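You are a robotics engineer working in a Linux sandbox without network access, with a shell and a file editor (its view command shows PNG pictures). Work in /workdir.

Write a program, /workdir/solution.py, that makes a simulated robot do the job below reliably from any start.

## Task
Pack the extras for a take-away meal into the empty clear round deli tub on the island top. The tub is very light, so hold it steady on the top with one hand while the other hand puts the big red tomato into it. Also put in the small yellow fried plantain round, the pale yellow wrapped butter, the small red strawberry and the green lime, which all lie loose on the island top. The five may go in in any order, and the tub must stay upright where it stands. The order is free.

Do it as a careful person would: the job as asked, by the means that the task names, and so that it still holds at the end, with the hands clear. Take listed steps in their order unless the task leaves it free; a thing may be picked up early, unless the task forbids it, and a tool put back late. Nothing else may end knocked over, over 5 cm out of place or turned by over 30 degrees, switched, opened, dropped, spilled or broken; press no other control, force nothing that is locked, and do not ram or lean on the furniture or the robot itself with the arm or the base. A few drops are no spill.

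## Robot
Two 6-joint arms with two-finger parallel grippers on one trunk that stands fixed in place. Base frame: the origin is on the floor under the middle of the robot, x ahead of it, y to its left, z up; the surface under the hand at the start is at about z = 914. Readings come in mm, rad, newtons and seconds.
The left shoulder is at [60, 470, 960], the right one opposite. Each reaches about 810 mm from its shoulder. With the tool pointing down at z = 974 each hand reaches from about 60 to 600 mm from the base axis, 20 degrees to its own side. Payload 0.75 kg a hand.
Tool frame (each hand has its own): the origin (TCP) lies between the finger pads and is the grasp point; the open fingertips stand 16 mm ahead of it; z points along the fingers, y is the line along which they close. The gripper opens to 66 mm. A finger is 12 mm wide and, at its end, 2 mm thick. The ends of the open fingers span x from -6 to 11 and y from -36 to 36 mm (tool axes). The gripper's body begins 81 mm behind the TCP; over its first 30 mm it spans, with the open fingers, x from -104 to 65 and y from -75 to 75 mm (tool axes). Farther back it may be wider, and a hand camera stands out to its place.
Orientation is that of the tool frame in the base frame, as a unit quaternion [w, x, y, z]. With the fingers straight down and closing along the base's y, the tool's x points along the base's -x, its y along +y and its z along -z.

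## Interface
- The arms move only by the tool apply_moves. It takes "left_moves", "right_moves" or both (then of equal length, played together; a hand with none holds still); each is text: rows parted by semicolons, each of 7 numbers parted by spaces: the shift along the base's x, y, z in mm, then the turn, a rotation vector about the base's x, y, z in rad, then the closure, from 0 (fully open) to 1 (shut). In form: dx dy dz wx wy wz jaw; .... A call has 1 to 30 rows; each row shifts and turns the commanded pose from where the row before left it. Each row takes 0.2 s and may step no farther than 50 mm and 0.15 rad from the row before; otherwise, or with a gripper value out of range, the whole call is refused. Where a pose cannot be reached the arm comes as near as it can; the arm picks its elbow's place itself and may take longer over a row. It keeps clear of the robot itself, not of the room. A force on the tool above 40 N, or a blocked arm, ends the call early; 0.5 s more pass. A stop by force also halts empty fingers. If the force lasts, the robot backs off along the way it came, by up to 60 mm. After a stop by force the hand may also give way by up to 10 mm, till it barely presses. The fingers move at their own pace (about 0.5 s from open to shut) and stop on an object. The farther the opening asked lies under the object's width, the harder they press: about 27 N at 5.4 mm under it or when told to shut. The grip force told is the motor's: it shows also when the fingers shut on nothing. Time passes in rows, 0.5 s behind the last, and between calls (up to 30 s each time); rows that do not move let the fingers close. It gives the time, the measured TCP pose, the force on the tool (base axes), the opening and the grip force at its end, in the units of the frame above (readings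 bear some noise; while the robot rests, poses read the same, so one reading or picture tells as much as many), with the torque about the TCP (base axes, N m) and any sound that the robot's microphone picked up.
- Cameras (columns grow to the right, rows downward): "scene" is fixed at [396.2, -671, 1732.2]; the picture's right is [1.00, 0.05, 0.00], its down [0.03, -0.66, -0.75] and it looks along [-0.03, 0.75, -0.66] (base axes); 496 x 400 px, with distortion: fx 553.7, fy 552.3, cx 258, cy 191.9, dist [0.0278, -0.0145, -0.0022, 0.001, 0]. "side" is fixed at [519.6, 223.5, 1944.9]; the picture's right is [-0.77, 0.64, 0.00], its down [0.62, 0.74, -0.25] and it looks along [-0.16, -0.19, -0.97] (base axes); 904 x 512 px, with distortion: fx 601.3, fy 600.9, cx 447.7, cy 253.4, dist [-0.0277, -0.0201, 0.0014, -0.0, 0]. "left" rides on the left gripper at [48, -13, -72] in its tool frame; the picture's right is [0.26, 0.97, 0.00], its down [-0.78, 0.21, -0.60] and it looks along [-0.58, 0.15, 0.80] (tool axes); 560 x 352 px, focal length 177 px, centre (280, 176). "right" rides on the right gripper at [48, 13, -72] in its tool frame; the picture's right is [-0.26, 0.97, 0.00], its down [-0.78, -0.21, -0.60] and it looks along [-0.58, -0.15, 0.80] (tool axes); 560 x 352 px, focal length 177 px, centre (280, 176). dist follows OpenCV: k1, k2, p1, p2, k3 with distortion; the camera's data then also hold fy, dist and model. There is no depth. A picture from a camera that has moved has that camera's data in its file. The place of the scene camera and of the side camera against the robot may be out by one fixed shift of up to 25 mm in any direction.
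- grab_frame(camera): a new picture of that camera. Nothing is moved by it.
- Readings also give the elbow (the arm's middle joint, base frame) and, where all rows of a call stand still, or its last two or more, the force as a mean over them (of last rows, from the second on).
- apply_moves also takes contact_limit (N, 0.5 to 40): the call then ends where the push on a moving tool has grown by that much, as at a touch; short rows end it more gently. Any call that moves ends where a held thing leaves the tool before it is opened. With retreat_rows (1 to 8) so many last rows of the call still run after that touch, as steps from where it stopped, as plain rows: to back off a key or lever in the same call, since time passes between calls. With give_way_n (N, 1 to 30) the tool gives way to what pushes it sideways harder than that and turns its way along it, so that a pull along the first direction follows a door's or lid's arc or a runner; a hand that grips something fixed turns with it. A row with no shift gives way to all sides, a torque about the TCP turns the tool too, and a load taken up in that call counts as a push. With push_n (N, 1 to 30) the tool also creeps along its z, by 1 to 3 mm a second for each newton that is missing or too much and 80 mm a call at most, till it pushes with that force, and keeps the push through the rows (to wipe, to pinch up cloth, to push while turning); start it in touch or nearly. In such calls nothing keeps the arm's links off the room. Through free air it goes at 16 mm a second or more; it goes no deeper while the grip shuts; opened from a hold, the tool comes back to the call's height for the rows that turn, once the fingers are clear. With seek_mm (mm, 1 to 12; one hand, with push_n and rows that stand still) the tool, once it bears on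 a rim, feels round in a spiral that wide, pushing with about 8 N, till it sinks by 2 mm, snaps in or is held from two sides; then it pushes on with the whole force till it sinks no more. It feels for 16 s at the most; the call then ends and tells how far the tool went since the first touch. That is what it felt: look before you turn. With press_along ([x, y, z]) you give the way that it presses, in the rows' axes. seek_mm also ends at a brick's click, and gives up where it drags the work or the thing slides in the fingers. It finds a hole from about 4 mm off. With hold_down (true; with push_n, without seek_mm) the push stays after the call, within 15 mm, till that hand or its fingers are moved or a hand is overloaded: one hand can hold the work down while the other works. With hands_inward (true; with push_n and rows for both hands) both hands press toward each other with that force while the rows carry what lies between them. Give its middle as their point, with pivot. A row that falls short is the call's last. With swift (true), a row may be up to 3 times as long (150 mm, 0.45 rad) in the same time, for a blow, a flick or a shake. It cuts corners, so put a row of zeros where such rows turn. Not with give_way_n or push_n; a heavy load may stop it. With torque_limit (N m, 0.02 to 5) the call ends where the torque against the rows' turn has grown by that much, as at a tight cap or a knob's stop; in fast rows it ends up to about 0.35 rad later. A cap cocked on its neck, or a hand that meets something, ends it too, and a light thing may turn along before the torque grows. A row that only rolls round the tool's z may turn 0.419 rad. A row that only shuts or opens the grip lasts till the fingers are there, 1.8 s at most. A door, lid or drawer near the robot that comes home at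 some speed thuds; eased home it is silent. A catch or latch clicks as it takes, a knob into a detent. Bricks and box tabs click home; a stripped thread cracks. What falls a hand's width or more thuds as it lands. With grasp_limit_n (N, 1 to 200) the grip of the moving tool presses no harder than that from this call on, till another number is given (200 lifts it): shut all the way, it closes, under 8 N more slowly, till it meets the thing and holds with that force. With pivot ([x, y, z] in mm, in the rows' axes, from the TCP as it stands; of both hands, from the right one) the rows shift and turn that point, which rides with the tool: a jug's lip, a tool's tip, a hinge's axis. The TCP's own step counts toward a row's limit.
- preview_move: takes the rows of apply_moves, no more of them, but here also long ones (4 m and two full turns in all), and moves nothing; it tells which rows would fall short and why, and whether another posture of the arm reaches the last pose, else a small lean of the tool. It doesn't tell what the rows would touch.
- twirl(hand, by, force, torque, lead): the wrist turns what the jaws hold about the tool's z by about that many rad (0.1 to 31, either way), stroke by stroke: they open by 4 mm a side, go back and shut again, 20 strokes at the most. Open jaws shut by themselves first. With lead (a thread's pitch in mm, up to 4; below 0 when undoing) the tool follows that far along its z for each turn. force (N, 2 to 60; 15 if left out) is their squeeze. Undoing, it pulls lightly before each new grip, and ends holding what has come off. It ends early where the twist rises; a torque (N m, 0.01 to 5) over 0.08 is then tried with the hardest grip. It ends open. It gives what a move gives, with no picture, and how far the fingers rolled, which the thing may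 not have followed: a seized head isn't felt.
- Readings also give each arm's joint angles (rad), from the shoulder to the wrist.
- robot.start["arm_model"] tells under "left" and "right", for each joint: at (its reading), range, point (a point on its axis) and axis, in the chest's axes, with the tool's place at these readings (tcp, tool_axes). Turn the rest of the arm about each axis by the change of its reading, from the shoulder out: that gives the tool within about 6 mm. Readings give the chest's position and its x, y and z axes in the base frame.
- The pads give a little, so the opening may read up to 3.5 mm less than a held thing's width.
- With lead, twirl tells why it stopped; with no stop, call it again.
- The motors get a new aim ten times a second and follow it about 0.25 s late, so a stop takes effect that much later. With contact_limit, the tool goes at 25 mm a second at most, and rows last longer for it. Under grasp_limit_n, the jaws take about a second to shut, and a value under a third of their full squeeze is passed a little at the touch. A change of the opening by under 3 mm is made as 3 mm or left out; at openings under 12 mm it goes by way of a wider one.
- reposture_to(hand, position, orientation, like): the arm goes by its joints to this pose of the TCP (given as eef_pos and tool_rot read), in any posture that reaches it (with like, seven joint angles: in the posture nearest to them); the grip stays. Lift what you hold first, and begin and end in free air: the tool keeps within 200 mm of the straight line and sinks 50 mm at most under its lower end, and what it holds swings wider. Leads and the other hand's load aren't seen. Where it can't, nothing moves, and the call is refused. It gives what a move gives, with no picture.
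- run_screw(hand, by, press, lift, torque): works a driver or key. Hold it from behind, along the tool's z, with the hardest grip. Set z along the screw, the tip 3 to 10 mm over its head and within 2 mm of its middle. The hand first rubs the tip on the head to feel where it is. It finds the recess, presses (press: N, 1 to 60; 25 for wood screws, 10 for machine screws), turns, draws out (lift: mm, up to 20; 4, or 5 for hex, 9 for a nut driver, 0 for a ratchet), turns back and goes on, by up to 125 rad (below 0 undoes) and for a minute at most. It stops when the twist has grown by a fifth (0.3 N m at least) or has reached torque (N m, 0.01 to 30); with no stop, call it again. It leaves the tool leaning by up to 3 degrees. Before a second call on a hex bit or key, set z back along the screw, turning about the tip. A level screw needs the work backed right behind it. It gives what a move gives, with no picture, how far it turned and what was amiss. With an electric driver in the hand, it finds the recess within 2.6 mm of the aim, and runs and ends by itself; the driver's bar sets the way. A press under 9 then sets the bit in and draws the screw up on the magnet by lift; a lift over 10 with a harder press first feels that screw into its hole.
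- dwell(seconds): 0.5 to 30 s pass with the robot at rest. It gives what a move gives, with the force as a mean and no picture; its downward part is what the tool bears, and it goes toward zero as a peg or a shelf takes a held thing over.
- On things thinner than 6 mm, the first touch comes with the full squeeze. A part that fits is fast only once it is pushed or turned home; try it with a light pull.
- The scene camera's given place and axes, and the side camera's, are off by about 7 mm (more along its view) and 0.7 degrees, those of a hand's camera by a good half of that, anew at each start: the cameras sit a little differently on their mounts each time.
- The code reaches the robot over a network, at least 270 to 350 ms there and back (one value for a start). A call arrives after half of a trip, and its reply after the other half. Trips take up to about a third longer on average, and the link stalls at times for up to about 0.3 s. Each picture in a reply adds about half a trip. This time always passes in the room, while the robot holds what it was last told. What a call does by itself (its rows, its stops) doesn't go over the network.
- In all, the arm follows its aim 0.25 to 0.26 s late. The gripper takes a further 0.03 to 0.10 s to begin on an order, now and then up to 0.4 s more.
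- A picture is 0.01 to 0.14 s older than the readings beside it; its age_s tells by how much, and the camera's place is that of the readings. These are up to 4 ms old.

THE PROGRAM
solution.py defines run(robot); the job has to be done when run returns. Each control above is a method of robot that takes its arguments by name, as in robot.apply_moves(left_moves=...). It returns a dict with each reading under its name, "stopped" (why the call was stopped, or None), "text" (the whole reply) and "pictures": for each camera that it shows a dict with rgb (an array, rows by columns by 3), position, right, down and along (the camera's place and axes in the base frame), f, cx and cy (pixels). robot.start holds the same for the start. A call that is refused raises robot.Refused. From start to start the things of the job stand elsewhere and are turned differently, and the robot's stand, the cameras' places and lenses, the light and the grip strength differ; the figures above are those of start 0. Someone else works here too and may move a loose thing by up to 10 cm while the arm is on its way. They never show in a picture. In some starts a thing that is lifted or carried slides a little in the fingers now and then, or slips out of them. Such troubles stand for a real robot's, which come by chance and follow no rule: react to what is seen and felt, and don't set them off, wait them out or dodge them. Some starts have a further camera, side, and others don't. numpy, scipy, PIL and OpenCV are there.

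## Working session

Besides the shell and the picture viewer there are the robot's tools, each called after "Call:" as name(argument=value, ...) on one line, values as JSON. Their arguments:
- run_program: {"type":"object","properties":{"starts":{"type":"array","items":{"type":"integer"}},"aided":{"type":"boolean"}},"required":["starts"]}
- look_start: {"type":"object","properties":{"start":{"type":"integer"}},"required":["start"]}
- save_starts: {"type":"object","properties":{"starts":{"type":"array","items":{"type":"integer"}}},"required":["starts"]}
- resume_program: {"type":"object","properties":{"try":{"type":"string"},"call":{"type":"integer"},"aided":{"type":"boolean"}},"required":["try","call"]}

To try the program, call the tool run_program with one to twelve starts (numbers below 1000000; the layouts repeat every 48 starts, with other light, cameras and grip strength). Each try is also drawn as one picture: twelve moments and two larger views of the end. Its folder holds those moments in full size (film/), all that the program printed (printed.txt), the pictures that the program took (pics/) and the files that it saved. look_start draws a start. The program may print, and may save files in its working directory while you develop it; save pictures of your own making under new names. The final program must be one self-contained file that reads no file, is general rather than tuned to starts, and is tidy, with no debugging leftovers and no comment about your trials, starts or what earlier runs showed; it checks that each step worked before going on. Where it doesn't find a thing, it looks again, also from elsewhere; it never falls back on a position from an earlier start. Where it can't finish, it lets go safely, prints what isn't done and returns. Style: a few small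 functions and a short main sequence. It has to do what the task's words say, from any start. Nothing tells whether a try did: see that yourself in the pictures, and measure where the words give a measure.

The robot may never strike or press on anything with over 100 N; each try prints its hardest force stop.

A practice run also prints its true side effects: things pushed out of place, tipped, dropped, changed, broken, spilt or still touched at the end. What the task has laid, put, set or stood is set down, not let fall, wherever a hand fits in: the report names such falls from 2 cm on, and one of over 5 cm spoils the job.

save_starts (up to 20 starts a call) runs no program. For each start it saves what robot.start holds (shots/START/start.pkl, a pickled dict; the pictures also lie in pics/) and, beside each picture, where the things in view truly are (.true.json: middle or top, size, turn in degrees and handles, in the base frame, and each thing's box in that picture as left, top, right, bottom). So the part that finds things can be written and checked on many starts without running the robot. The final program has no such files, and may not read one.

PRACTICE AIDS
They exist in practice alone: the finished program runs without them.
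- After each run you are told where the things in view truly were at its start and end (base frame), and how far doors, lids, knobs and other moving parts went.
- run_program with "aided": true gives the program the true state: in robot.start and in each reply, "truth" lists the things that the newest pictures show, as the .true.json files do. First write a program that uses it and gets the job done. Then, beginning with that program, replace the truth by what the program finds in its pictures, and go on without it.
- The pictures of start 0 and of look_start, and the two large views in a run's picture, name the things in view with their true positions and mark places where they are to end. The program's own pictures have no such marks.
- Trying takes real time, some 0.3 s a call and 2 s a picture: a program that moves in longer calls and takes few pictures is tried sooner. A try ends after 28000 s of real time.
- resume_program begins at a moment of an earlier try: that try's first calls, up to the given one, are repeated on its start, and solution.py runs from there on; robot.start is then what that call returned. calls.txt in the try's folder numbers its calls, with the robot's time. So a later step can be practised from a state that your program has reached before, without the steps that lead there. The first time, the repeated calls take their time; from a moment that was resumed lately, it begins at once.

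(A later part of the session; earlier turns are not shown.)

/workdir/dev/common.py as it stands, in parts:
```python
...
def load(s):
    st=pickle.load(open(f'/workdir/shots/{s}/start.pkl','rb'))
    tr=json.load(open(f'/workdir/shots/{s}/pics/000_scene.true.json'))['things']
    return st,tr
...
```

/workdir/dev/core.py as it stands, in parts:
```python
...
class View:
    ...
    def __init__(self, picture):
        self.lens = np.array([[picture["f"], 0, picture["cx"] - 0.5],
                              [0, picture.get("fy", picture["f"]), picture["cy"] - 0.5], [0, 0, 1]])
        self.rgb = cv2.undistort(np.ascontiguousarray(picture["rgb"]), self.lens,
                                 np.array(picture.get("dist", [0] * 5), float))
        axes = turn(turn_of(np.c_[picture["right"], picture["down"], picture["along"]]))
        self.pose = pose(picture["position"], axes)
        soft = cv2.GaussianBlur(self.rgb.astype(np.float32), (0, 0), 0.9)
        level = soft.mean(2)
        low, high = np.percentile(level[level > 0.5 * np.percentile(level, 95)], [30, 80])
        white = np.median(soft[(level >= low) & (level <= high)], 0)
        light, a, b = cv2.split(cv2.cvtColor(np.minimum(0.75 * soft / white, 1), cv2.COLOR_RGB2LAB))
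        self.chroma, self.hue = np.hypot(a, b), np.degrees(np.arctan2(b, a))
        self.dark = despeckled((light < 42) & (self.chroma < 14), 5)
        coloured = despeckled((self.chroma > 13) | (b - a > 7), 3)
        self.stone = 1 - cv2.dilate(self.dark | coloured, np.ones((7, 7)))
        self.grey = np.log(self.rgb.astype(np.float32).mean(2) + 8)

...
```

View /workdir/runs/023_start116/film.png

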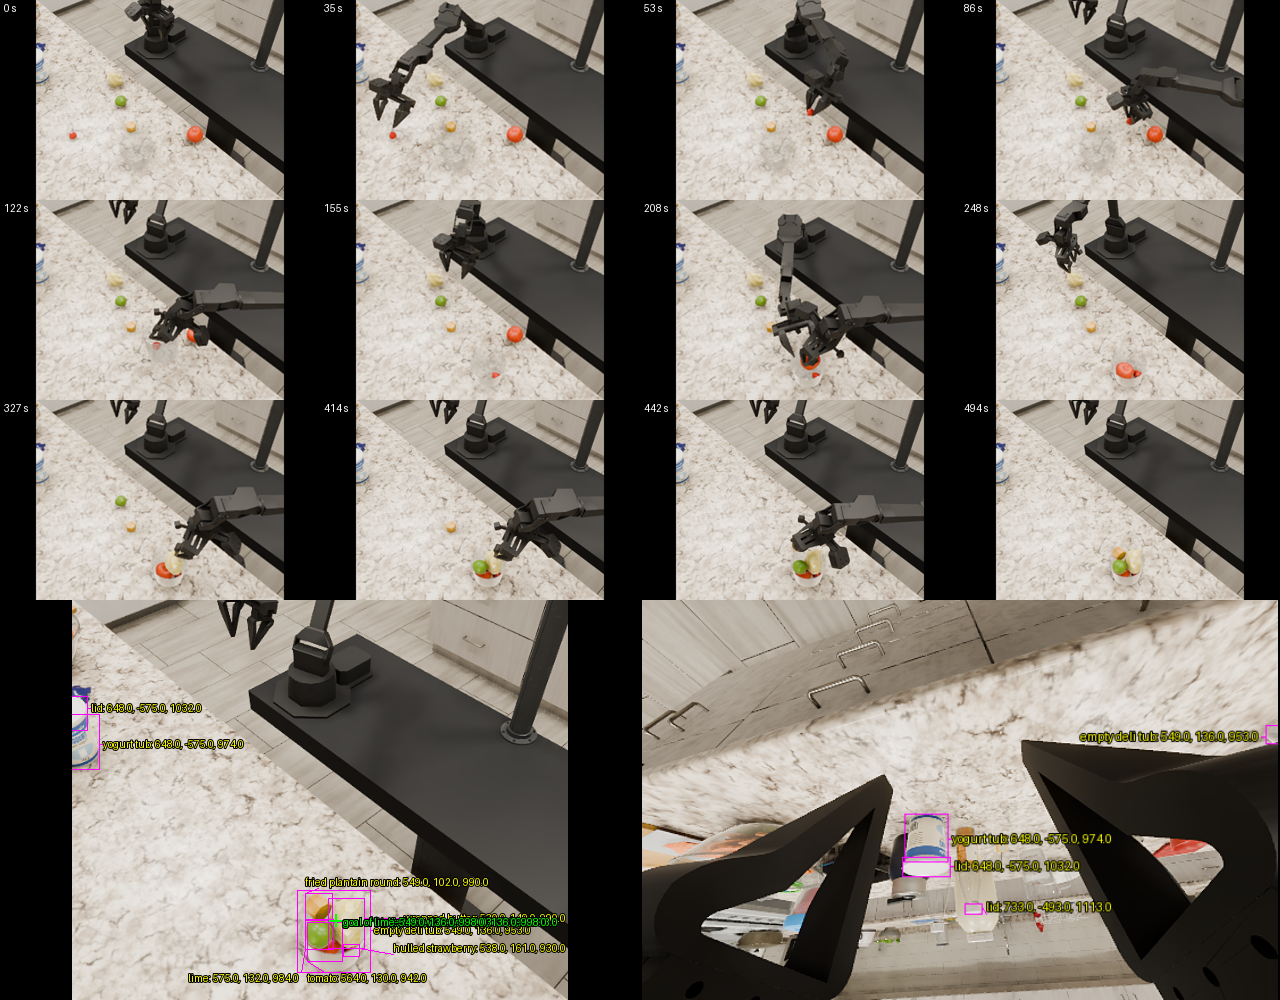

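View /workdir/runs/023_start111/film.png

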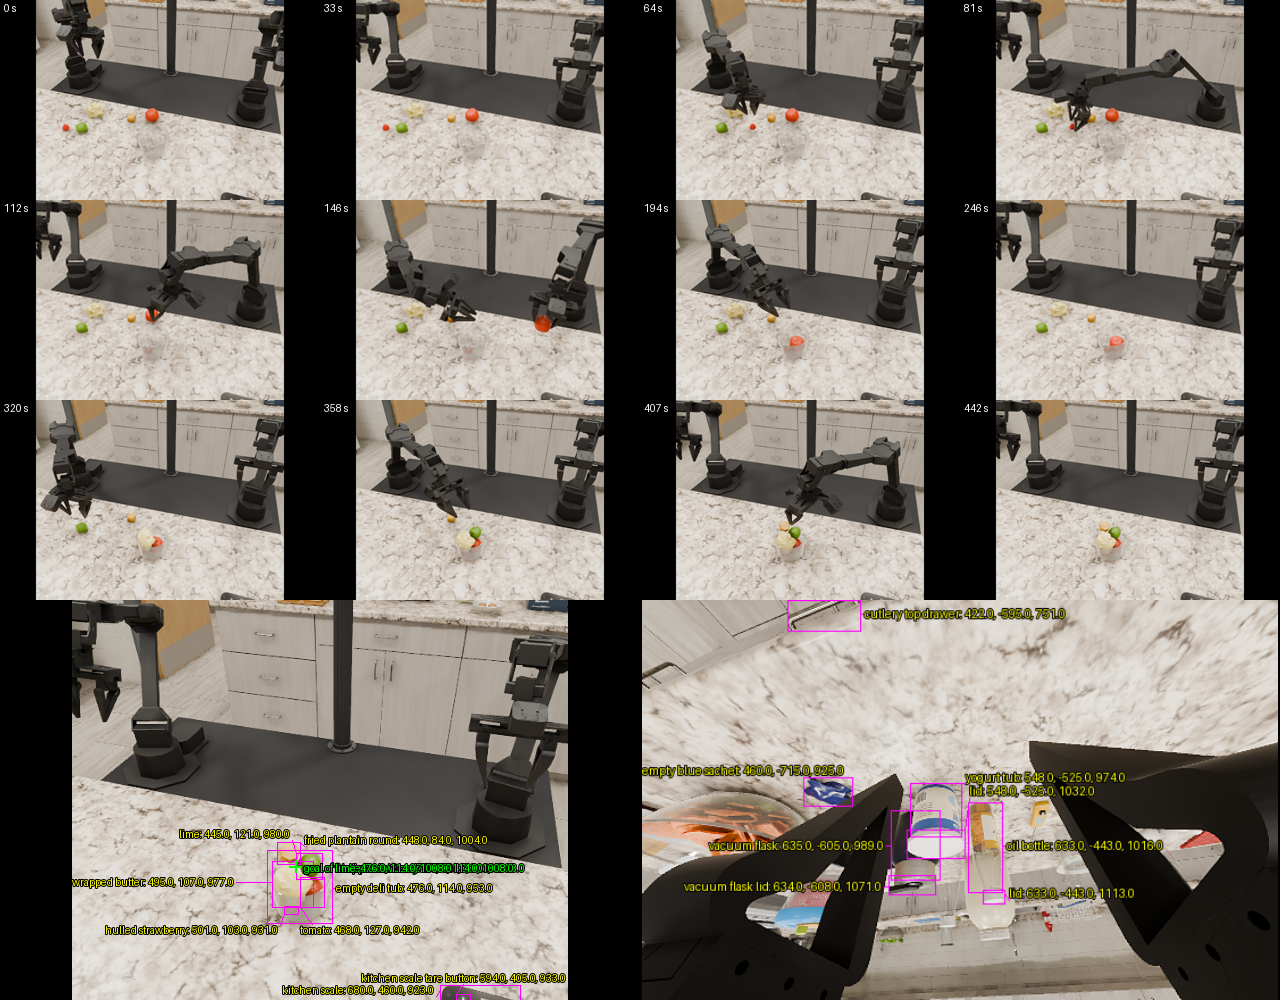

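View /workdir/runs/023_start95/film.png

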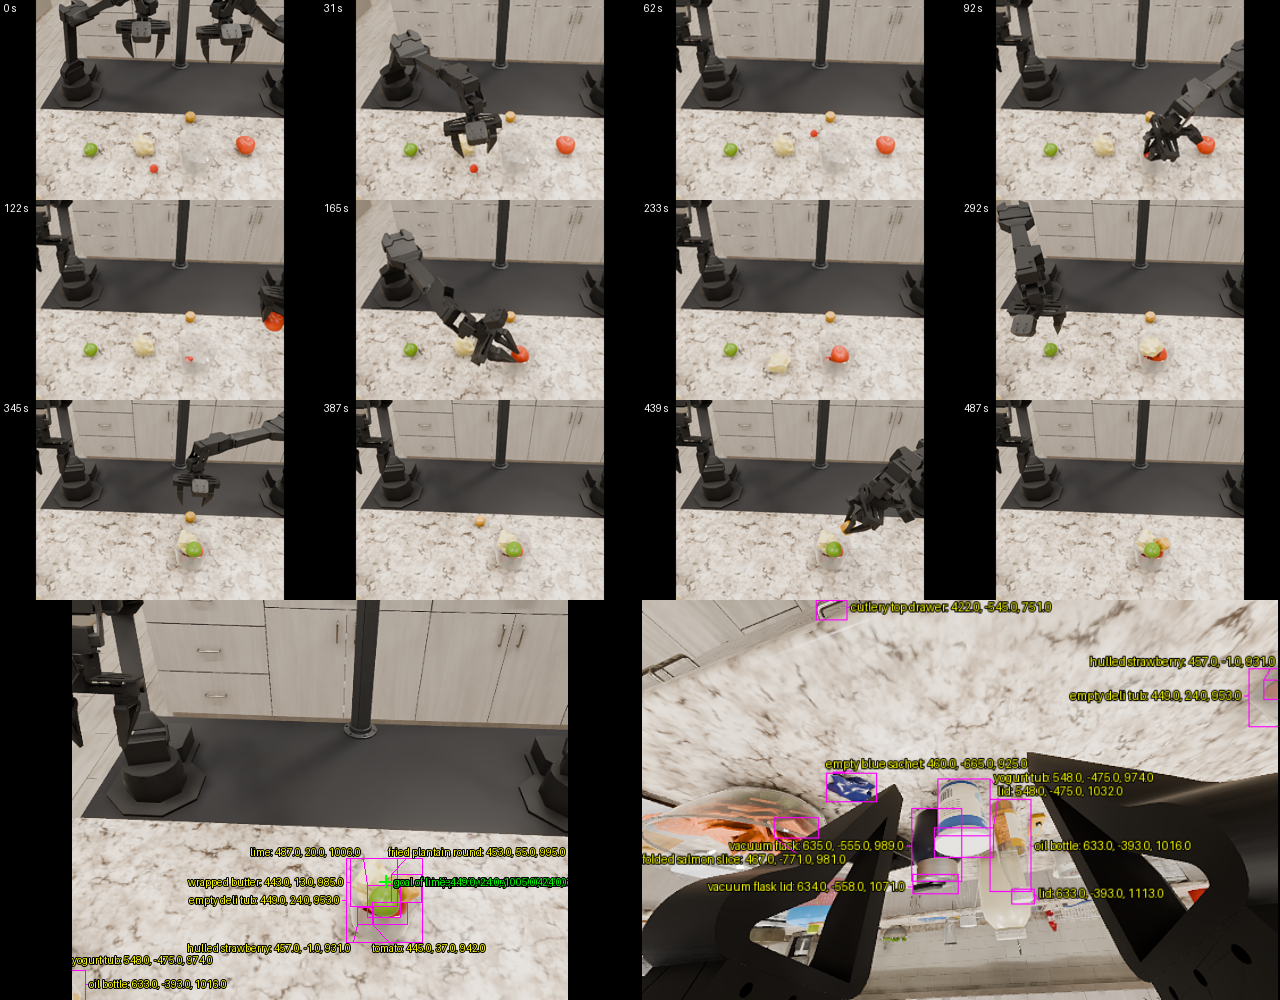

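```bash
cd /workdir; sed -n 420,1103p solution.py | head -c 29000
```

```text
    def open_to(self, width):
        self.jaw = float(np.clip(1 - width / 66, 0, 1))
        self.send([np.zeros(6)], grasp_limit_n=self.force)

    def fit_mount(self, view):
        """Place the camera on the hand by the corners of the open fingertips."""
        self.brightest = np.maximum(self.brightest, view.rgb.max(2))
        near = np.sign(self.mount[1, 3])
        tips = np.array([[8, 33.5 * near, 16], [8, -33.5 * near, 16]])
        before, view.pose = view.pose, self.mount
        found = []
        for pixel, way in zip(view.pixels(tips), ([-near, -1], [0.3 * near, -1])):
            corner = np.int32(pixel) - 22
            patch = cv2.resize(self.brightest[corner[1]:corner[1] + 44, corner[0]:corner[0] + 44], None, fx=4, fy=4)
            dark = np.uint8(patch < np.mean(np.percentile(patch, [3, 70])))
            _, labels, stats, _ = cv2.connectedComponentsWithStats(dark)
            finger = np.argwhere(labels == 1 + stats[1:, 4].argmax())[:, ::-1]
            found.append(corner + (finger[finger @ way > (finger @ way).max() - 1.5].mean(0) + 0.5) / 4 - 0.5)
        rays = view.rays(np.array(found))
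        across = np.eye(3) - rays[:, :, None] * rays[:, None, :]
        self.mount = pose(np.linalg.solve(across.sum(0), np.einsum("nij,nj->i", across, tips)), self.mount[:3, :3])
        view.pose = before

    def snap(self):
        """A picture of the hand's camera."""
        view = View(self.robot.grab_frame(camera=self.side)["pictures"][self.side])
        if self.width > 65.5:
            self.fit_mount(view)
        view.pose = self.pose @ self.mount
        return view

    def trust(self, view):
        """Correct the readings by a picture that was placed on the map."""
        hand = view.pose @ np.linalg.inv(self.mount)
        self.error = pose(hand[:3, 3] - self.read[:3, 3], self.read[:3, :3].T @ hand[:3, :3])


# ---------------------------------------------------------------- finding things

def on_map(frame):
    return 0 < frame[0, 3] - MAP_X < MAP_ROWS and 0 < frame[1, 3] - MAP_Y < MAP_COLS


def over_tub(frame, tub):
    return np.linalg.norm(frame[:2, 3] - tub) < RIM_RADIUS - 8


class Food:
    """One of the five, as an ellipsoid of known size and colour."""

    def __init__(self, name, half, hues, chroma, flat, depth, force, snug):
        self.name, self.half, self.hues, self.chroma = name, np.array(half), hues, chroma
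        self.flat = flat                           # its underside, from round (0) to flat (1)
        self.in_hand = np.array([1.5, 0, depth])   # where its middle is held, in tool axes
        self.force = force                         # the grip that holds it without harm, N
        self.snug = snug                           # how far lying low in the tub counts over being let go low
        self.frame, self.packed, self.tries, self.lookalikes = None, False, 0, []

    def mask(self, view):
        return despeckled((view.hue > self.hues[0]) & (view.hue < self.hues[1]) & (view.chroma > self.chroma), 3)

    def offness(self, frame, view, rays):
        """How far rays pass from the middle; 1 is on the outline."""
        rays = rays @ frame[:3, :3] / self.half
        eye = (view.pose[:3, 3] - frame[:3, 3]) @ frame[:3, :3] / self.half
        along = np.minimum(rays @ eye, 0)
        return np.sqrt(np.maximum(eye @ eye - along ** 2 / (rays ** 2).sum(-1), 0))

    def agreement(self, frame, views):
        """Near 1 where the views show its colour inside this outline and none around it."""
        total = weight = 0.0
        for view in views:
            pixels = np.argwhere(view.dark[::3, ::3] == 0) * 3
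            off, own = self.offness(frame, view, view.rays(pixels[:, ::-1])), self.mask(view)[tuple(pixels.T)]
            inside, around = own[off < 0.75], own[(off > 1.25) & (off < 1.6)]
            if len(inside) > 1 and len(around) > 1:
                share = min(np.sqrt(len(inside) / 20), 1)
                total, weight = total + share * (inside.mean() - around.mean()), weight + share
        return total / (weight + 0.1 * len(views))

    def sightings(self, views, tub):
        """Frames on the top or in the tub that fit a patch of its colour, each with its agreement."""
        for view in views:
            _, _, stats, middles = cv2.connectedComponentsWithStats(self.mask(view))
            for (area, middle), height in itertools.product(zip(stats[1:, 4], middles[1:]), (0, 20, 40, 60)):
                frame = pose(view.ground(middle[None], TOP + self.half[2] + height)[0], np.eye(3))
                sight = frame[:3, 3] - view.pose[:3, 3]
                depth = max(sight @ view.pose[:3, 2], 0)
                radius = np.sqrt(area / np.pi * depth ** 3 / np.linalg.norm(sight)) / view.lens[0, 0]
                beside = on_map(frame) and np.linalg.norm(frame[:2, 3] - tub) > FOOT_RADIUS + self.half[0] - 4
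                if (0.7 < radius / self.half.mean() < 1.35 and (over_tub(frame, tub) or beside and not height)
                        and all(apart(frame, other) > 40 for other in self.lookalikes)):
                    yield frame, self.agreement(frame, views)

    def note_lookalikes(self, views, tub):
        """Remember other things of its colour and size, so as never to take one of them for it."""
        self.lookalikes = [frame for frame, agreement in self.sightings(views, tub)
                           if agreement > 0.45 and apart(frame, self.frame) > 130 and not over_tub(frame, tub)]

    def strayed(self, views, tub):
        """Whether the views show it outside the tub."""
        return any(agreement > 0.6 and not over_tub(frame, tub) for frame, agreement in self.sightings(views, tub))

    def find(self, views, tub):
        """Find it anew, or where it was last; gives whether the views show it."""
        frame, around = self.frame, tub if self.frame is None else self.frame[:2, 3]
        found, agreement = max(self.sightings(views, tub), default=(None, 0),
                               key=lambda seen: seen[1] - np.linalg.norm(seen[0][:2, 3] - around) / 2000)
        if agreement > (0.4 if frame is None else max(self.agreement(frame, views) + 0.15, 0.4)):
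            frame = found
        if frame is not None and over_tub(frame, tub):
            frame = self.fit([frame], views, IN_TUB)
        elif frame is not None:
            upright = pose([*frame[:2, 3], TOP + self.half[2]], np.eye(3))
            toppled = pose([*frame[:2, 3], TOP + self.half[0]], turn([0, np.pi / 2, 0]))
            frame = self.fit([upright, toppled] if self.tries > 1 else [upright], views, ON_TOP)
        seen = frame is not None and self.agreement(frame, views) > 0.33
        if seen or not self.packed:
            self.frame, self.packed = frame if seen else None, seen and over_tub(frame, tub)
        return seen

    def outline(self, frame, view):
        """Rays along the edge of its patch of colour, and which of them have bare stone beside them."""
        _, labels = cv2.connectedComponents(self.mask(view))
        pixels = np.argwhere(labels)
        votes = labels[tuple(pixels[self.offness(frame, view, view.rays(pixels[:, ::-1])) < 1].T)]
        if len(votes) < 12:
            return np.zeros((0, 3)), np.zeros(0, bool)
        patch = np.uint8(labels == np.bincount(votes).argmax())
        edge = cv2.findContours(patch, cv2.RETR_EXTERNAL, cv2.CHAIN_APPROX_NONE)[0][0][::2, 0]
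        hiding = (view.dark > 0) | (view.chroma > 13) & (cv2.dilate(patch, np.ones((7, 7))) == 0)
        hiding = cv2.dilate(np.uint8(hiding), np.ones((9, 9)), borderValue=1)
        return view.rays(edge), hiding[edge[:, 1], edge[:, 0]] == 0

    def fit(self, frames, views, doubt):
        """Shift and turn one of these frames, the first by preference, onto the outlines by about the doubt."""
        outlines = [(view, *self.outline(frames[0], view)) for view in views]

        def moved(change, frame):
            return pose(frame[:3, 3] + change[:3], turn(change[3:]) @ frame[:3, :3])

        def misfit(change, frame):
            parts = [change / doubt]
            for view, rays, free in outlines:
                miss = (self.offness(moved(change, frame), view, rays) - 1) * self.half.mean()
                miss = np.where(free, miss, np.maximum(miss, 0))
                parts.append(np.arcsinh(miss / 1.5) * np.sqrt(8 / (len(miss) + 10)))
            return np.concatenate(parts)

        fits = [(least_squares(misfit, np.r_[np.zeros(5), yaw * doubt[5] / 3], x_scale=doubt, args=[frame]), frame)
                for frame in frames for yaw in (-0.8, 0.8)]
        best, frame = min(fits, key=lambda fit: fit[0].cost * (1 if fit[1] is frames[0] else 1.2))
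        return moved(best.x, frame)


def menu():
    """The five in the order of packing."""
    return [Food("strawberry", (12.5, 12.5, 12.5), (10, 60), 20, flat=0.6, depth=8, force=5, snug=0.25),
            Food("tomato", (29, 29, 25), (10, 60), 20, flat=0.15, depth=11, force=8, snug=0.45),
            Food("butter", (24, 36, 28), (88, 113), 7, flat=0.6, depth=1, force=11, snug=0.8),
            Food("lime", (21.5, 23.5, 20), (113, 145), 18, flat=0, depth=8, force=8, snug=0.8),
            Food("plantain", (19.5, 19.5, 15), (60, 93), 12, flat=1, depth=9, force=7, snug=0.8)]


def tub_evidence(view, top):
    """For each map cell, how well a tub standing there explains where the view differs from the map."""
    grey, weight = view.flat()
    mask = np.float32((weight > 0) & (top.known > 0))
    rest = blurred(grey - top.grey, mask, 1.5)
    sure = cv2.erode(mask, np.ones((5, 5))) / (1 + (cv2.GaussianBlur(top.veins ** 2, (0, 0), 2) / 0.04 ** 2))
    slopes = np.dstack(np.gradient(rest)) * sure[..., None]
    eye = view.pose[:3, 3] - [MAP_X, MAP_Y, TOP]
    evidence = np.zeros((MAP_ROWS, MAP_COLS), np.float32)
    for radius, height in ((RIM_RADIUS, RIM - TOP), (FOOT_RADIUS, 0)):
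        grow = eye[2] / (eye[2] - height)
        warp = np.array([[grow, 0, eye[1] * (1 - grow)], [0, grow, eye[0] * (1 - grow)], [0, 0, 1]])
        level = np.pad(np.clip(warped(slopes, warp, evidence.shape), -0.012, 0.012), ((60, 60), (60, 60), (0, 0)))
        for arc in circle(80).reshape(10, 8, 2):
            edge = 0
            for way in np.float32(arc):
                i, j = np.int32(np.round(60 + radius * way))
                slope = level[i:i + MAP_ROWS, j:j + MAP_COLS]
                edge = edge + slope[..., 0] * way[0] + slope[..., 1] * way[1]
            evidence += np.maximum(edge, -0.5 * edge) / 0.04
    return evidence - cv2.blur(evidence, (25, 25))


# ---------------------------------------------------------------- planning

BODY = np.array([[[-30, -75, -98], [30, 75, -68]], [[-30, -30, -240], [30, 30, -98]],
                 [[-104, -30, -131], [-30, 30, -90]], [[30, -35, -88], [65, 35, -62]]])   # boxes in tool axes
FINGER = np.array([[[-9, 0, 1], [11, 9, 16]], [[-16, 0, -18], [16, 17, 1]], [[-27, 0, -68], [28, 25, -18]]])
TIPS = np.array([[x, y, 16] for x in (-4, 7) for y in (-35, 35)])


def edges(box):
    lines = [np.linspace(low, high, 2 + (high - low) // 8) for low, high in box.T]
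    points = np.stack(np.meshgrid(*lines), -1).reshape(-1, 3)
    return points[((points == box[0]) | (points == box[1])).sum(1) > 1]


def hand_points(width):
    """Points along the edges of the hand at this opening, in tool axes."""
    back = np.arange(0, 85, 4)
    fingers = [np.c_[x, side * (width / 2 + y), 16 - back] for side in (-1, 1) for y in (0 * back, 2 + 0.45 * back)
               for x in (np.maximum(-4 - 0.35 * back, -27), 0 * back, np.minimum(7 + 0.34 * back, 28))]
    return np.vstack(fingers + [edges(box) for box in BODY])


def skin(food, frame):
    """Points all over a food that lies at this frame."""
    up = np.linspace(-1, 1, 160)
    around, girth = 2.4 * np.arange(160), np.sqrt(1 - up ** 2)
    heights = np.clip(up + food.flat * (up - 0.65), -1, 1.2)
    return placed(frame, np.c_[girth * np.cos(around), girth * np.sin(around), heights] * food.half)


def relief(tub, foods):
    """For each map cell, the height of what stands there."""
    x, y = np.ogrid[MAP_X:MAP_X + MAP_ROWS, MAP_Y:MAP_Y + MAP_COLS]
    radii = [FOOT_RADIUS - WALL, RIM_RADIUS - WALL, RIM_RADIUS + 2, RIM_RADIUS + 2.1]
    heights = np.interp(np.hypot(x - tub[0], y - tub[1]), radii, [FLOOR, RIM, RIM, TOP])
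    for food in foods:
        form = food.frame[:3, :3] / food.half ** 2 @ food.frame[:3, :3].T
        dx, dy = x - food.frame[0, 3], y - food.frame[1, 3]
        slant = form[2, 0] * dx + form[2, 1] * dy
        bulge = slant ** 2 - form[2, 2] * (form[0, 0] * dx ** 2 + 2 * form[0, 1] * dx * dy + form[1, 1] * dy ** 2 - 1)
        heights = np.maximum(heights, (bulge > 0) * (food.frame[2, 3] + (np.sqrt(np.abs(bulge)) - slant) / form[2, 2]))
    return np.float32(heights)


def widened(heights, margin):
    """The relief with everything grown sideways by the margin."""
    return cv2.dilate(heights, cv2.getStructuringElement(cv2.MORPH_ELLIPSE, (2 * margin + 1, 2 * margin + 1)))


def sunk(frames, points, heights):
    """For each pose, how deep the points that ride with it lie under the relief."""
    x, y, z = np.moveaxis(placed(frames, points), -1, 0)
    cells = np.int32(x - MAP_X + 0.5).clip(0, MAP_ROWS - 1), np.int32(y - MAP_Y + 0.5).clip(0, MAP_COLS - 1)
    return (heights[cells] - z).max(-1)


def crowding(frames, points, holds, width):
    """How deep the points at these poses, or on their way down to them, reach into the room of the holding hand."""
    finger = FINGER + [0, width / 2, 0] + [[-3], [3]]
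    boxes = np.vstack([BODY + [[-14], [14]], finger, finger[:, ::-1] * [1, -1, 1]])
    stages = [placed(np.float32(np.linalg.inv(holds) @ raised(frames, height)), np.float32(points[start::3]))
              for start, height in enumerate((0, 25, 60))]
    seen = np.concatenate(stages, axis=1).T.copy()
    return sum(np.minimum(seen - low, high - seen).min(0).max(0).clip(0)
               for low, high in np.float32(boxes)[..., None, None])


def awkwardness(arm, frames, rise):
    """The cost of poses from which the hand has to rise so far."""
    yaw = np.abs(yaw_of(frames))
    return (5 * (arm.strain(frames) + arm.strain(raised(frames, rise))) + 200 * np.maximum(yaw - 2.7, 0)
            + 0.7 * yaw + 12 * (1 + frames[:, 2, 2]))


def near(frame, low, high):
    """Bounds narrowed to about the lean and yaw of a pose, if one is given."""
    if frame is None:
        return low, high
    angles = tool_angles(frame[:3, :3])
    return np.r_[angles - [0.1, 0.1, 0.3], low[3:]], np.r_[angles + [0.1, 0.1, 0.3], high[3:]]


def plan_grasp(arm, food, heights, like=None):
    """A pose with the food just behind the fingertips, and its cost."""
    points, heights = hand_points(66), widened(heights, 7)

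    def frames(values):
        axes = tool_axes(values)
        tool = pose(food.frame[:3, 3] - axes @ food.in_hand, axes)
        return raised(tool, np.maximum(TOP + 5 - placed(tool, TIPS)[..., 2].min(-1), 0))

    def cost(values):
        tool = frames(values)
        width = 2 * np.linalg.norm(tool[:, :3, 1] @ food.frame[:3, :3] * food.half, axis=1)
        return (awkwardness(arm, tool, 25) + 5 * np.maximum(sunk(tool, points, heights), 0)
                + 2 * (width - 2 * food.half[0]) * (food.half[1] > 1.1 * food.half[0]) + 30 * np.abs(tool[:, 2, 1]))

    values, least = search(cost, *near(like, [-0.3, -1, -2.7], [1, 1, 2.7]))
    return frames(values), least


class Lowering:
    """Rates the ways of lowering a held food into the tub: it is to come to lie low, and by the wall."""

    LOW, HIGH = [-0.6, -1, -2.7, -1, -1], [1, 1, 2.7, 1, 1]   # leans, yaw and the place in the tub

    def __init__(self, arm, food, grip, tub, heights):
        self.arm, self.food, self.grip, self.tub = arm, food, grip, tub
        self.load, self.hand = skin(food, grip), hand_points(2 * np.linalg.norm(grip[1, :3] * food.half) + 5)
        self.heights, self.wide = heights, widened(heights, 2)

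    def frames(self, values):
        """Poses as low as they go, and the gaps that are then left under the food."""
        axes = tool_axes(values[:, :3])
        place = values[:, 3:5] / np.maximum(np.hypot(*values.T[3:5]), 1)[:, None] * (RIM_RADIUS - 2 - self.food.half[0])
        tool = pose(np.c_[self.tub + place, np.zeros(len(values))] - axes @ self.grip[:3, 3], axes)
        resting = sunk(tool, self.load, self.heights)
        height = np.maximum(resting + 2, sunk(tool, self.hand, self.wide) + 1)
        return raised(tool, height), height - resting

    def cost(self, values, hold=None):
        tool, gap = self.frames(values)
        cost = (tool @ self.grip)[:, 2, 3] - FLOOR - self.food.snug * gap + 2 * np.maximum(gap - 35, 0)
        cost += 22 * np.abs(np.hypot(*values.T[3:5]) - 0.95) + awkwardness(self.arm, tool, 25)
        if hold:
            cost += 5 * crowding(tool, np.vstack([self.hand, self.load]), *hold)
        return cost

    def best(self, hold=None, like=None):
        """The pose at which to let go, the gap under the food, and the cost."""
        values, least = search(lambda values: self.cost(values, hold), *near(like, self.LOW, self.HIGH))
        tool, gap = self.frames(values[None])
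        return tool[0], gap[0], least


def pinches(tub, values):
    """Poses that pinch the tub's wall, by bearing, lean along the wall, and side of the camera."""
    bearing, lean, flip = values.T
    outward = np.c_[np.cos(bearing), np.sin(bearing), 0 * bearing]
    along, up = np.cross(UP, outward), 0.996 * UP + 0.09 * outward
    ahead = np.sin(lean)[:, None] * along - np.cos(lean)[:, None] * up
    closing = np.cross(along, up) * np.where(flip > 0, -1, 1)[:, None] * np.where(lean > 0, -1, 1)[:, None]
    depth, lead = 3 + 7 * np.cos(lean) ** 2, 15.5 * np.sin(lean)
    tip = np.r_[tub, RIM] + (RIM_RADIUS - 1.5) * outward - depth[:, None] * up + lead[:, None] * along
    return pose(tip - 16 * ahead, np.stack([np.cross(closing, ahead), closing, ahead], -1))


def presses(tub, values):
    """Poses that lay the open fingers on the rim, by bearing and lean."""
    bearing, lean = values.T
    axes = tool_axes(np.c_[lean * np.cos(bearing), lean * np.sin(bearing), bearing])
    touch = np.r_[tub, RIM] - 41 * np.c_[np.cos(bearing), np.sin(bearing), 0 * bearing]
    return pose(touch - axes @ [10, 0, 5], axes)


def plan_hold(holder, lowering):
    """A hold on the tub that leaves the other hand room: its pose and opening, and the cost of both hands."""
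    body, heights, plans = np.vstack([edges(box) for box in BODY]), widened(lowering.heights, 6), []
    for poses, width, low, high, extra in ((pinches, 4, [-np.pi, -1.1, -1], [np.pi, 1.1, 0.5], 0),
                                           (presses, 66, [-1.6, 1.15], [1.6, 1.35], 25)):
        def cost(values):
            holds = poses(lowering.tub, values[:, 5:])
            return (lowering.cost(values, (holds, width)) + 5 * np.maximum(sunk(holds, body, heights) + 4, 0)
                    + 5 * holder.strain(holds) + 200 * np.maximum(np.abs(yaw_of(holds)) - 2.7, 0))

        values, least = search(cost, lowering.LOW + low, lowering.HIGH + high)
        plans.append(((poses(lowering.tub, values[None, 5:])[0], width), least + extra))
    return min(plans, key=lambda plan: plan[1])


def plan_look(arm, point):
    """A pose from which the hand's camera looks down on a point as steeply as the arm allows."""
    sight = np.array([-50, 0, 170])

    def frames(values):
        axes = tool_axes(values)
        return pose(point - axes @ (arm.mount[:3, 3] + sight), axes)

    return frames(search(lambda values: awkwardness(arm, frames(values), 20) + 0.15 * (tool_axes(values) @ sight)[:, 2],
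                         [-0.3, -1, -2], [1, 1, 2])[0])


def plan_handover(arm, partner, heights, bare):
    """A pose that sets the held food down on free top where the other hand reaches it."""
    room = cv2.distanceTransform(np.uint8((bare > 0) & (heights <= TOP)), cv2.DIST_L2, 5)
    points, load, heights = hand_points(66), skin(arm.load, arm.grip), np.maximum(widened(heights, 10), TOP)

    def frames(values):
        tool = pose(np.c_[values[:, :2], 0 * values[:, 0]], turn(values[:, 2:] * UP) @ arm.pose[:3, :3])
        return raised(tool, TOP + 2 - placed(tool, load)[..., 2].min(1))

    def cost(values):
        tool = frames(values)
        return (awkwardness(arm, tool, 25) + 5 * np.maximum(sunk(tool, points, heights), 0)
                + 0.5 * np.maximum(70 - room[tuple(np.int32(values[:, :2] - [MAP_X, MAP_Y]).T)], 0)
                + 0.15 * np.maximum(np.linalg.norm(values[:, :2] - partner.shoulder[:2], axis=1) - 560, 0))

    return frames(search(cost, [280, -250, -1.5], [600, 250, 1.5])[0][None])[0]


# ---------------------------------------------------------------- the job

class Job:
    """What is known of the top, and the steps of packing."""

    def __init__(self, robot):
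        self.robot = robot
        self.arms = [Arm(robot, "left"), Arm(robot, "right")]
        self.foods = menu()
        self.tub = self.top = self.scene_pose = None
        self.holder = None   # the arm that is at the tub to steady it

    def other(self, arm):
        return self.arms[arm is self.arms[0]]

    def heights(self, without=None):
        """The relief of the tub and of the foods that are not in a hand."""
        loads = [without] + [arm.load for arm in self.arms]
        return relief(self.tub, [food for food in self.foods if food.frame is not None and food not in loads])

    # looking

    def scene(self):
        view = View(self.robot.grab_frame(camera="scene")["pictures"]["scene"])
        view.pose = view.pose if self.scene_pose is None else self.scene_pose
        return view

    def look(self, arm):
        """Take a picture with a hand's camera, and learn from it where the hand is."""
        view = arm.snap()
        if self.top.place(view, 50):
            arm.trust(view)
        return view

    def tour(self, top, shift):
        """Pictures from above the top by both hands, each with its matches and its place as read."""
        shots = []
        for arm in self.arms:
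            for x, y, z, lean in ((270, 120, 1120, 0.15), (420, 160, 1110, 0.4), (290, 340, 1120, 0.15)):
                axes = tool_axes([lean, -0.1 * arm.outward, -0.2 * arm.outward])
                arm.move(pose([x + shift, (y - shift) * arm.outward, z], axes))
                view = arm.snap()
                matches = top.place(view)
                if matches:
                    arm.trust(view)
                    shots.append((view, matches, (arm.read @ arm.mount)[:3, 3]))
            self.park(arm)
        if len(shots) < 2:
            raise Setback("the cameras do not show the island top")
        return zip(*shots)

    def survey(self, shift):
        """Map the top, from places shifted by so many mm, and find the tub and the foods."""
        scene, rough, first = self.scene(), TopMap(), self.top is None
        rough.add(scene)
        views, matches, places = self.tour(rough, shift)
        adjust(scene, views, matches, places)
        self.scene_pose, self.top, views = scene.pose, TopMap(), [scene, *views]
        for view in views:
            self.top.add(view)
        self.top.bare = rough.bare
        for arm in self.arms:
            arm.error[:3, 3] = 0
        self.find_tub(views, 130)
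        for food in self.foods:
            if (not food.packed or food.strayed(views, self.tub)) and food.find(views, self.tub) and first:
                food.note_lookalikes(views, self.tub)

    def find_tub(self, views, far=25):
        """Find the tub no farther than this from where it was; gives how far it has moved."""
        evidence = sum(tub_evidence(view, self.top) for view in views)
        if self.tub is not None:
            x, y = np.ogrid[MAP_X:MAP_X + MAP_ROWS, MAP_Y:MAP_Y + MAP_COLS]
            away = np.hypot(x - self.tub[0], y - self.tub[1])
            if evidence[away < 115].max() > evidence[away < far].max() + 2.5:
                raise Setback("the tub is not where it was")
            evidence = evidence - np.interp(away, [0, 4, 12, far, far + 5], [0, 1, 3, 3, 50]) * np.sqrt(len(views))
        found = np.unravel_index(evidence.argmax(), evidence.shape) + np.array([MAP_X, MAP_Y], float)
        shift, self.tub = found - (found if self.tub is None else self.tub), found
        for food in self.foods:
            if food.packed:
                food.frame[:2, 3] += shift
        return np.linalg.norm(shift)

    def follow(self, food, views):
        """Find a loose food again; gives how far it has moved."""
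        before = food.frame
        if not food.find(views, self.tub) or food.packed:
            raise Setback(f"the {food.name} is not where it was")
        return apart(food.frame, before)

    # moving

    def clear(self, arm, frames):
        """The height of the TCP from which the open hand and its load clear all things at these poses."""
        points = np.vstack([hand_points(66)] + ([skin(arm.load, arm.grip) + [0, 0, 15]] if arm.load else []))
        return (frames[..., 2, 3] + sunk(frames, points, np.maximum(widened(self.heights(), 15), TALLEST))).max() + 12

    def travel(self, arm, target):
        """Go clear of all things to this pose, or to above it."""
        level = self.clear(arm, np.array([arm.pose, *arm.path(target, 15)]))
        arm.rise(level - arm.pose[2, 3])
        arm.move(raised(target, max(level - target[2, 3], 0)))

    def park(self, arm):
        place = pose([290, 420 * arm.outward, 1130], tool_axes([0.3, 0, 0]))
        if np.linalg.norm(arm.pose[:3, 3] - place[:3, 3]) > 25:
            arm.rise(1080 - arm.pose[2, 3])
            arm.move(place, 45)

    def let_go(self, arm, gap=6):
        """Open a little, rise and open fully. Fingers that jam against the tub's wall first go higher."""
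        width = min(arm.width + gap, 66)
        for _ in range(3):
            arm.open_to(width)
            if arm.width > width - 1.5:
                break
            arm.open_to(0)
            arm.rise(8, pace=4, fine=True)
        if arm.load:
            arm.load.frame, arm.load = arm.pose @ arm.grip, None
        arm.rise(25, pace=10, fine=True)
        arm.rise(self.clear(arm, arm.pose) - arm.pose[2, 3])
        arm.open_to(66)

    # steps

    def pick(self, arm, food):
        """Come above a loose food, look where it lies now, grip it and lift it."""
        self.park(self.other(arm))
        for _ in range(4):
            grasp, cost = plan_grasp(arm, food, self.heights(food))
            if cost > HOPELESS:
                raise Setback(f"the {food.name} is out of reach")
            self.travel(arm, raised(grasp, 60))
            if self.follow(food, [self.look(arm), self.scene()]) < 12:
                break
        else:
            raise Setback(f"the {food.name} does not lie still")
        grasp, _ = plan_grasp(arm, food, self.heights(food), grasp)
        arm.hover(grasp, max(food.half[2] + 15 - food.in_hand[2], 25))
        if food.agreement(food.frame, [arm.snap()]) < 0.45:
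            raise Setback(f"the {food.name} is not between the fingers")
        if arm.lower(grasp) > 2 + 4 * food.tries:
            raise Setback(f"the fingers do not get round the {food.name}")
        arm.force = food.force
        arm.open_to(0)
        arm.load, arm.grip = food, np.linalg.inv(arm.pose) @ food.frame
        arm.grip[1, 3] = 0
        self.check_grip(arm)
        arm.rise(25, pace=12, fine=True)
        self.check_grip(arm)

    @staticmethod
    def holds(arm):
        return arm.load is not None and 0.6 < arm.width / (2 * arm.load.half[0]) < 1.35

    def check_grip(self, arm):
        if not self.holds(arm):
            raise Setback(f"the {arm.load.name} is not in the hand")

    def set_down(self, arm):
        """Set the held food down on free top between the arms."""
        place = plan_handover(arm, self.other(arm), self.heights(), self.top.bare)
        self.travel(arm, place)
        self.look(arm)
        self.check_grip(arm)
        arm.hover(place)
        arm.lower(place)
        self.let_go(arm)

    def lowering(self, arm, food):
        """The ways of lowering a food with this hand, as it is held or as it would be."""
        grip = arm.grip if arm.load else pose(food.in_hand, tool_axes([0, 0, np.pi / 2]))
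        return Lowering(arm, food, grip, self.tub, self.heights(food))

    def hold_tub(self, holder, arm):
        """Take hold of the tub, out of the other hand's way; gives the hold, or None if it is out of reach."""
        aside = np.r_[self.tub + [-80, 230 * arm.outward], 1000]
        self.travel(arm, pose(aside, tool_axes([0.15, -0.15 * arm.outward, 0])))
        self.check_grip(arm)
        for _ in range(3):
            before, (hold, width), cost = self.tub, *plan_hold(holder, self.lowering(arm, arm.load))
            if cost > HOPELESS + 150:
                print("Not done: the other hand does not reach the tub to steady it.")
   
```

```bash
cd /workdir; sed -n 985,1103p solution.py; ls runs/023_start111 runs/023_start111/film; ls runs/023_start111/pics | tail -12; ls runs/023_start95/pics | tail -12; ls runs/023_start116/pics | head -60 | tr '\n' ' '
```

```text
        """Take hold of the tub, out of the other hand's way; gives the hold, or None if it is out of reach."""
        aside = np.r_[self.tub + [-80, 230 * arm.outward], 1000]
        self.travel(arm, pose(aside, tool_axes([0.15, -0.15 * arm.outward, 0])))
        self.check_grip(arm)
        for _ in range(3):
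            before, (hold, width), cost = self.tub, *plan_hold(holder, self.lowering(arm, arm.load))
            if cost > HOPELESS + 150:
                print("Not done: the other hand does not reach the tub to steady it.")
                return None
            self.holder = holder
            holder.open_to(max(width, 30))
            self.travel(holder, raised(hold, 45))
            if self.find_tub([self.look(holder), self.scene()]) < 10:
                break
        hold[:2, 3] += self.tub - before
        holder.hover(hold)
        if width < 66:
            holder.lower(hold)
            holder.force = 5
            holder.open_to(0)
        else:
            holder.lower(raised(hold, 5))
            holder.send([np.zeros(6)] * 10, push_n=2, press_along=[0, 0, -1], hold_down=True)
        if abs(holder.pose[2, 3] - hold[2, 3]) > 14 or width < 66 and not 1.5 < holder.width < 12:
            raise Setback("the fingers missed the tub")
        return holder.pose, width

    def release_tub(self):
        if self.holder:
            self.park(self.other(self.holder))
            self.let_go(self.holder, 18)
            self.holder = None

    def put_in(self, arm, hold=None):
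        """Lower the held food into the tub, clear of the hand that holds the tub if one does, and let go."""
        food = arm.load
        for _ in range(3):
            release, _, _ = self.lowering(arm, food).best(hold)
            self.travel(arm, release)
            view = self.look(arm)
            if hold or self.find_tub([view, self.scene()]) < 10:
                break
        self.check_grip(arm)
        release, gap, _ = self.lowering(arm, food).best(hold, release)
        arm.hover(release)
        arm.lower(release)
        self.check_grip(arm)
        self.let_go(arm)
        food.frame, food.packed = raised(food.frame, -gap), True

    def check_packed(self, arm, food):
        """Look into the tub: the food has to be there, and what lies on top may have shifted."""
        self.travel(arm, plan_look(arm, np.r_[self.tub, RIM]))
        views = [self.look(arm), self.scene()]
        self.find_tub(views)
        for upper in self.foods:
            if upper is not food and upper.packed and upper.frame[2, 3] > RIM - 22:
                upper.find(views, self.tub)
        if not (food.find(views, self.tub) and food.packed):
            raise Setback(f"the {food.name} is not seen in the tub")

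    def pack(self, food):
        """Put one food in, with the hand that gets it lowest; the other hand brings it over if need be."""
        food.tries += 1
        if food.frame is None:
            raise Setback(f"the {food.name} is not in sight")
        costs = {arm: plan_grasp(arm, food, self.heights(food))[1] for arm in self.arms}
        reaches = {arm: costs[arm] < min(costs.values()) + 8 for arm in self.arms}
        arm = min(self.arms, key=lambda arm: self.lowering(arm, food).best()[2] + 8 * (not reaches[arm]))
        partner = self.other(arm)
        if not reaches[arm]:
            self.pick(partner, food)
            self.set_down(partner)
        self.pick(arm, food)
        hold = self.hold_tub(partner, arm) if food.name == "tomato" else None
        self.put_in(arm, hold)
        self.release_tub()
        self.check_packed(partner if hold else arm, food)

    def free_hands(self):
        """Let go of the tub, set down what is held, and bring both hands clear."""
        for arm in self.arms:
            if self.holds(arm):
                arm.rise(self.clear(arm, arm.pose) - arm.pose[2, 3])
            elif arm is not self.holder and (arm.jaw or arm.pose[2, 3] < 1080):
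                self.let_go(arm, 6 if arm.width > 12 else 20)
        self.release_tub()
        for arm in sorted(self.arms, key=self.holds):
            if arm.load:
                self.set_down(arm)
            self.park(arm)

    def waiting(self):
        """The foods that are still to be packed; one that gives trouble waits for the others."""
        foods = [food for food in self.foods if not food.packed and food.tries < 6]
        return sorted(foods, key=lambda food: food.tries // 3)


def attempt(step, *arguments):
    """Whether the step worked."""
    try:
        step(*arguments)
        return True
    except Setback as setback:
        print("Setback:", setback)
        return False


def run(robot):
    job = Job(robot)
    for shift in [0, 20, -20, 40] * 4:
        if attempt(job.survey, shift):
            if not job.waiting():
                break
            all(attempt(job.pack, food) for food in job.waiting())
        any(attempt(job.free_hands) for _ in range(3))
    for food in job.foods:
        if not food.packed:
            print(f"Not done: the {food.name} is not in the tub.")
runs/023_start111:
calls.txt
film
film.png
pics
printed.txt
solution.py

runs/023_start111/film:
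00_0s.png
01_33s.png
02_64s.png
03_81s.png
04_112s.png
05_146s.png
06_194s.png
07_246s.png
08_320s.png
09_358s.png
10_407s.png
11_442s.png
266_left.json
266_left.png
268_left.json
268_left.png
270_left.json
270_left.png
273_right.json
273_right.png
275_right.json
275_right.png
278_right.json
278_right.png
306_left.json
306_left.png
308_left.json
308_left.png
310_left.json
310_left.png
313_right.json
313_right.png
315_right.json
315_right.png
317_right.json
317_right.png
000_left.json 000_left.png 000_right.json 000_right.png 000_scene.json 000_scene.png 000_side.json 000_side.png 001_scene.json 001_scene.png 003_left.json 003_left.png 006_left.json 006_left.png 008_left.json 008_left.png 012_right.json 012_right.png 014_right.json 014_right.png 017_right.json 017_right.png 022_right.json 022_right.png 023_scene.json 023_scene.png 025_right.json 025_right.png 036_right.json 036_right.png 051_left.json 051_left.png 052_scene.json 052_scene.png 054_left.json 054_left.png 064_left.json 064_left.png 065_scene.json 065_scene.png 077_left.json 077_left.png 078_scene.json 078_scene.png 088_scene.json 088_scene.png 090_left.json 090_left.png 092_left.json 092_left.png 095_left.json 095_left.png 098_right.json 098_right.png 101_right.json 101_right.png 103_right.json 103_right.png 107_left.json 107_left.png 
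```

```bash
cd /workdir; cat > dev/endview.py <<'EOF'
import sys, glob, json, re, numpy as np, cv2
# crops round the tub from the last pictures of a run
def crop(png, point, half=75, size=320):
    d=json.load(open(png[:-4]+'.json'))
    im=cv2.imread(png)
    R=np.c_[d['right'],d['down'],d['along']]
    s=(np.array(point)-np.array(d['position']))@R
    if s[2]<20: return None
    u,v=d['f']*s[0]/s[2]+d['cx'], d['f']*s[1]/s[2]+d['cy']
    r=d['f']*half/s[2]
    if not(0<u<im.shape[1] and 0<v<im.shape[0]): return None
    M=np.array([[2*r/size,0,u-r],[0,2*r/size,v-r]])
    out=cv2.warpAffine(im,M,(size,size),flags=cv2.INTER_CUBIC|cv2.WARP_INVERSE_MAP)
    cv2.putText(out,png.split('/')[-3][-8:]+' '+png.split('/')[-1][:-4],(3,14),0,0.45,(255,0,0),1)
    return out
rows=[]
args=sys.argv[2:]
for a in args:
    run,x,y=a.split(',')
    pics=sorted(glob.glob(f'/workdir/runs/{run}/pics/*.png'))
    sc=[i for i,p in enumerate(pics) if 'scene' in p]
    sel=[pics[sc[-1]]]+[pics[sc[-2]-1]]+pics[sc[-1]+1:]
    cs=[c for c in (crop(p,[float(x),float(y),985],85) for p in sel) if c is not None]
    cs=[cs[0],cs[1],cs[3] if len(cs)>3 else cs[-1],cs[-2]]
    rows.append(np.hstack(cs))
cv2.imwrite(sys.argv[1],np.vstack(rows))
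EOF
python3 dev/endview.py /workdir/dev/end1.png 023_start111,476,114 023_start95,449,24 023_start116,549,136 023_start92,492,97
python3 - <<'EOF'
import cv2,numpy as np
r='/workdir/runs/023_start116/pics/'
ims=[cv2.imread(r+n+'.png') for n in ['052_scene','065_scene','078_scene','088_scene']]
a=np.hstack([cv2.resize(i[150:400,150:450],None,fx=1.2,fy=1.2) for i in ims])
ims=[cv2.resize(cv2.imread(r+n+'.png'),(720,453)) for n in ['064_left','077_left']]
cv2.imwrite('/workdir/dev/s116.png',np.vstack([a,np.hstack(ims)]))
EOF
sed -n 60,90p runs/023_start116/calls.txt | cut -c1-200
```

```text
60 113.5 s apply_moves
61 113.9 s grab_frame
62 114.9 s grab_frame
63 122.0 s apply_moves
64 124.7 s apply_moves
65 126.2 s apply_moves
66 127.5 s apply_moves
67 129.0 s apply_moves
68 130.3 s apply_moves
69 135.4 s apply_moves
70 135.7 s grab_frame
71 139.2 s apply_moves
72 139.6 s grab_frame
73 142.5 s apply_moves
74 142.8 s grab_frame
75 146.0 s apply_moves
76 146.3 s grab_frame
77 148.4 s apply_moves
78 151.5 s apply_moves
79 151.8 s grab_frame
80 154.7 s apply_moves
81 155.0 s grab_frame
82 158.3 s apply_moves
83 158.9 s grab_frame
84 161.1 s apply_moves
85 170.3 s apply_moves
86 170.7 s grab_frame
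87 171.8 s grab_frame
88 173.4 s apply_moves
89 173.8 s grab_frame
90 175.3 s apply_moves
```

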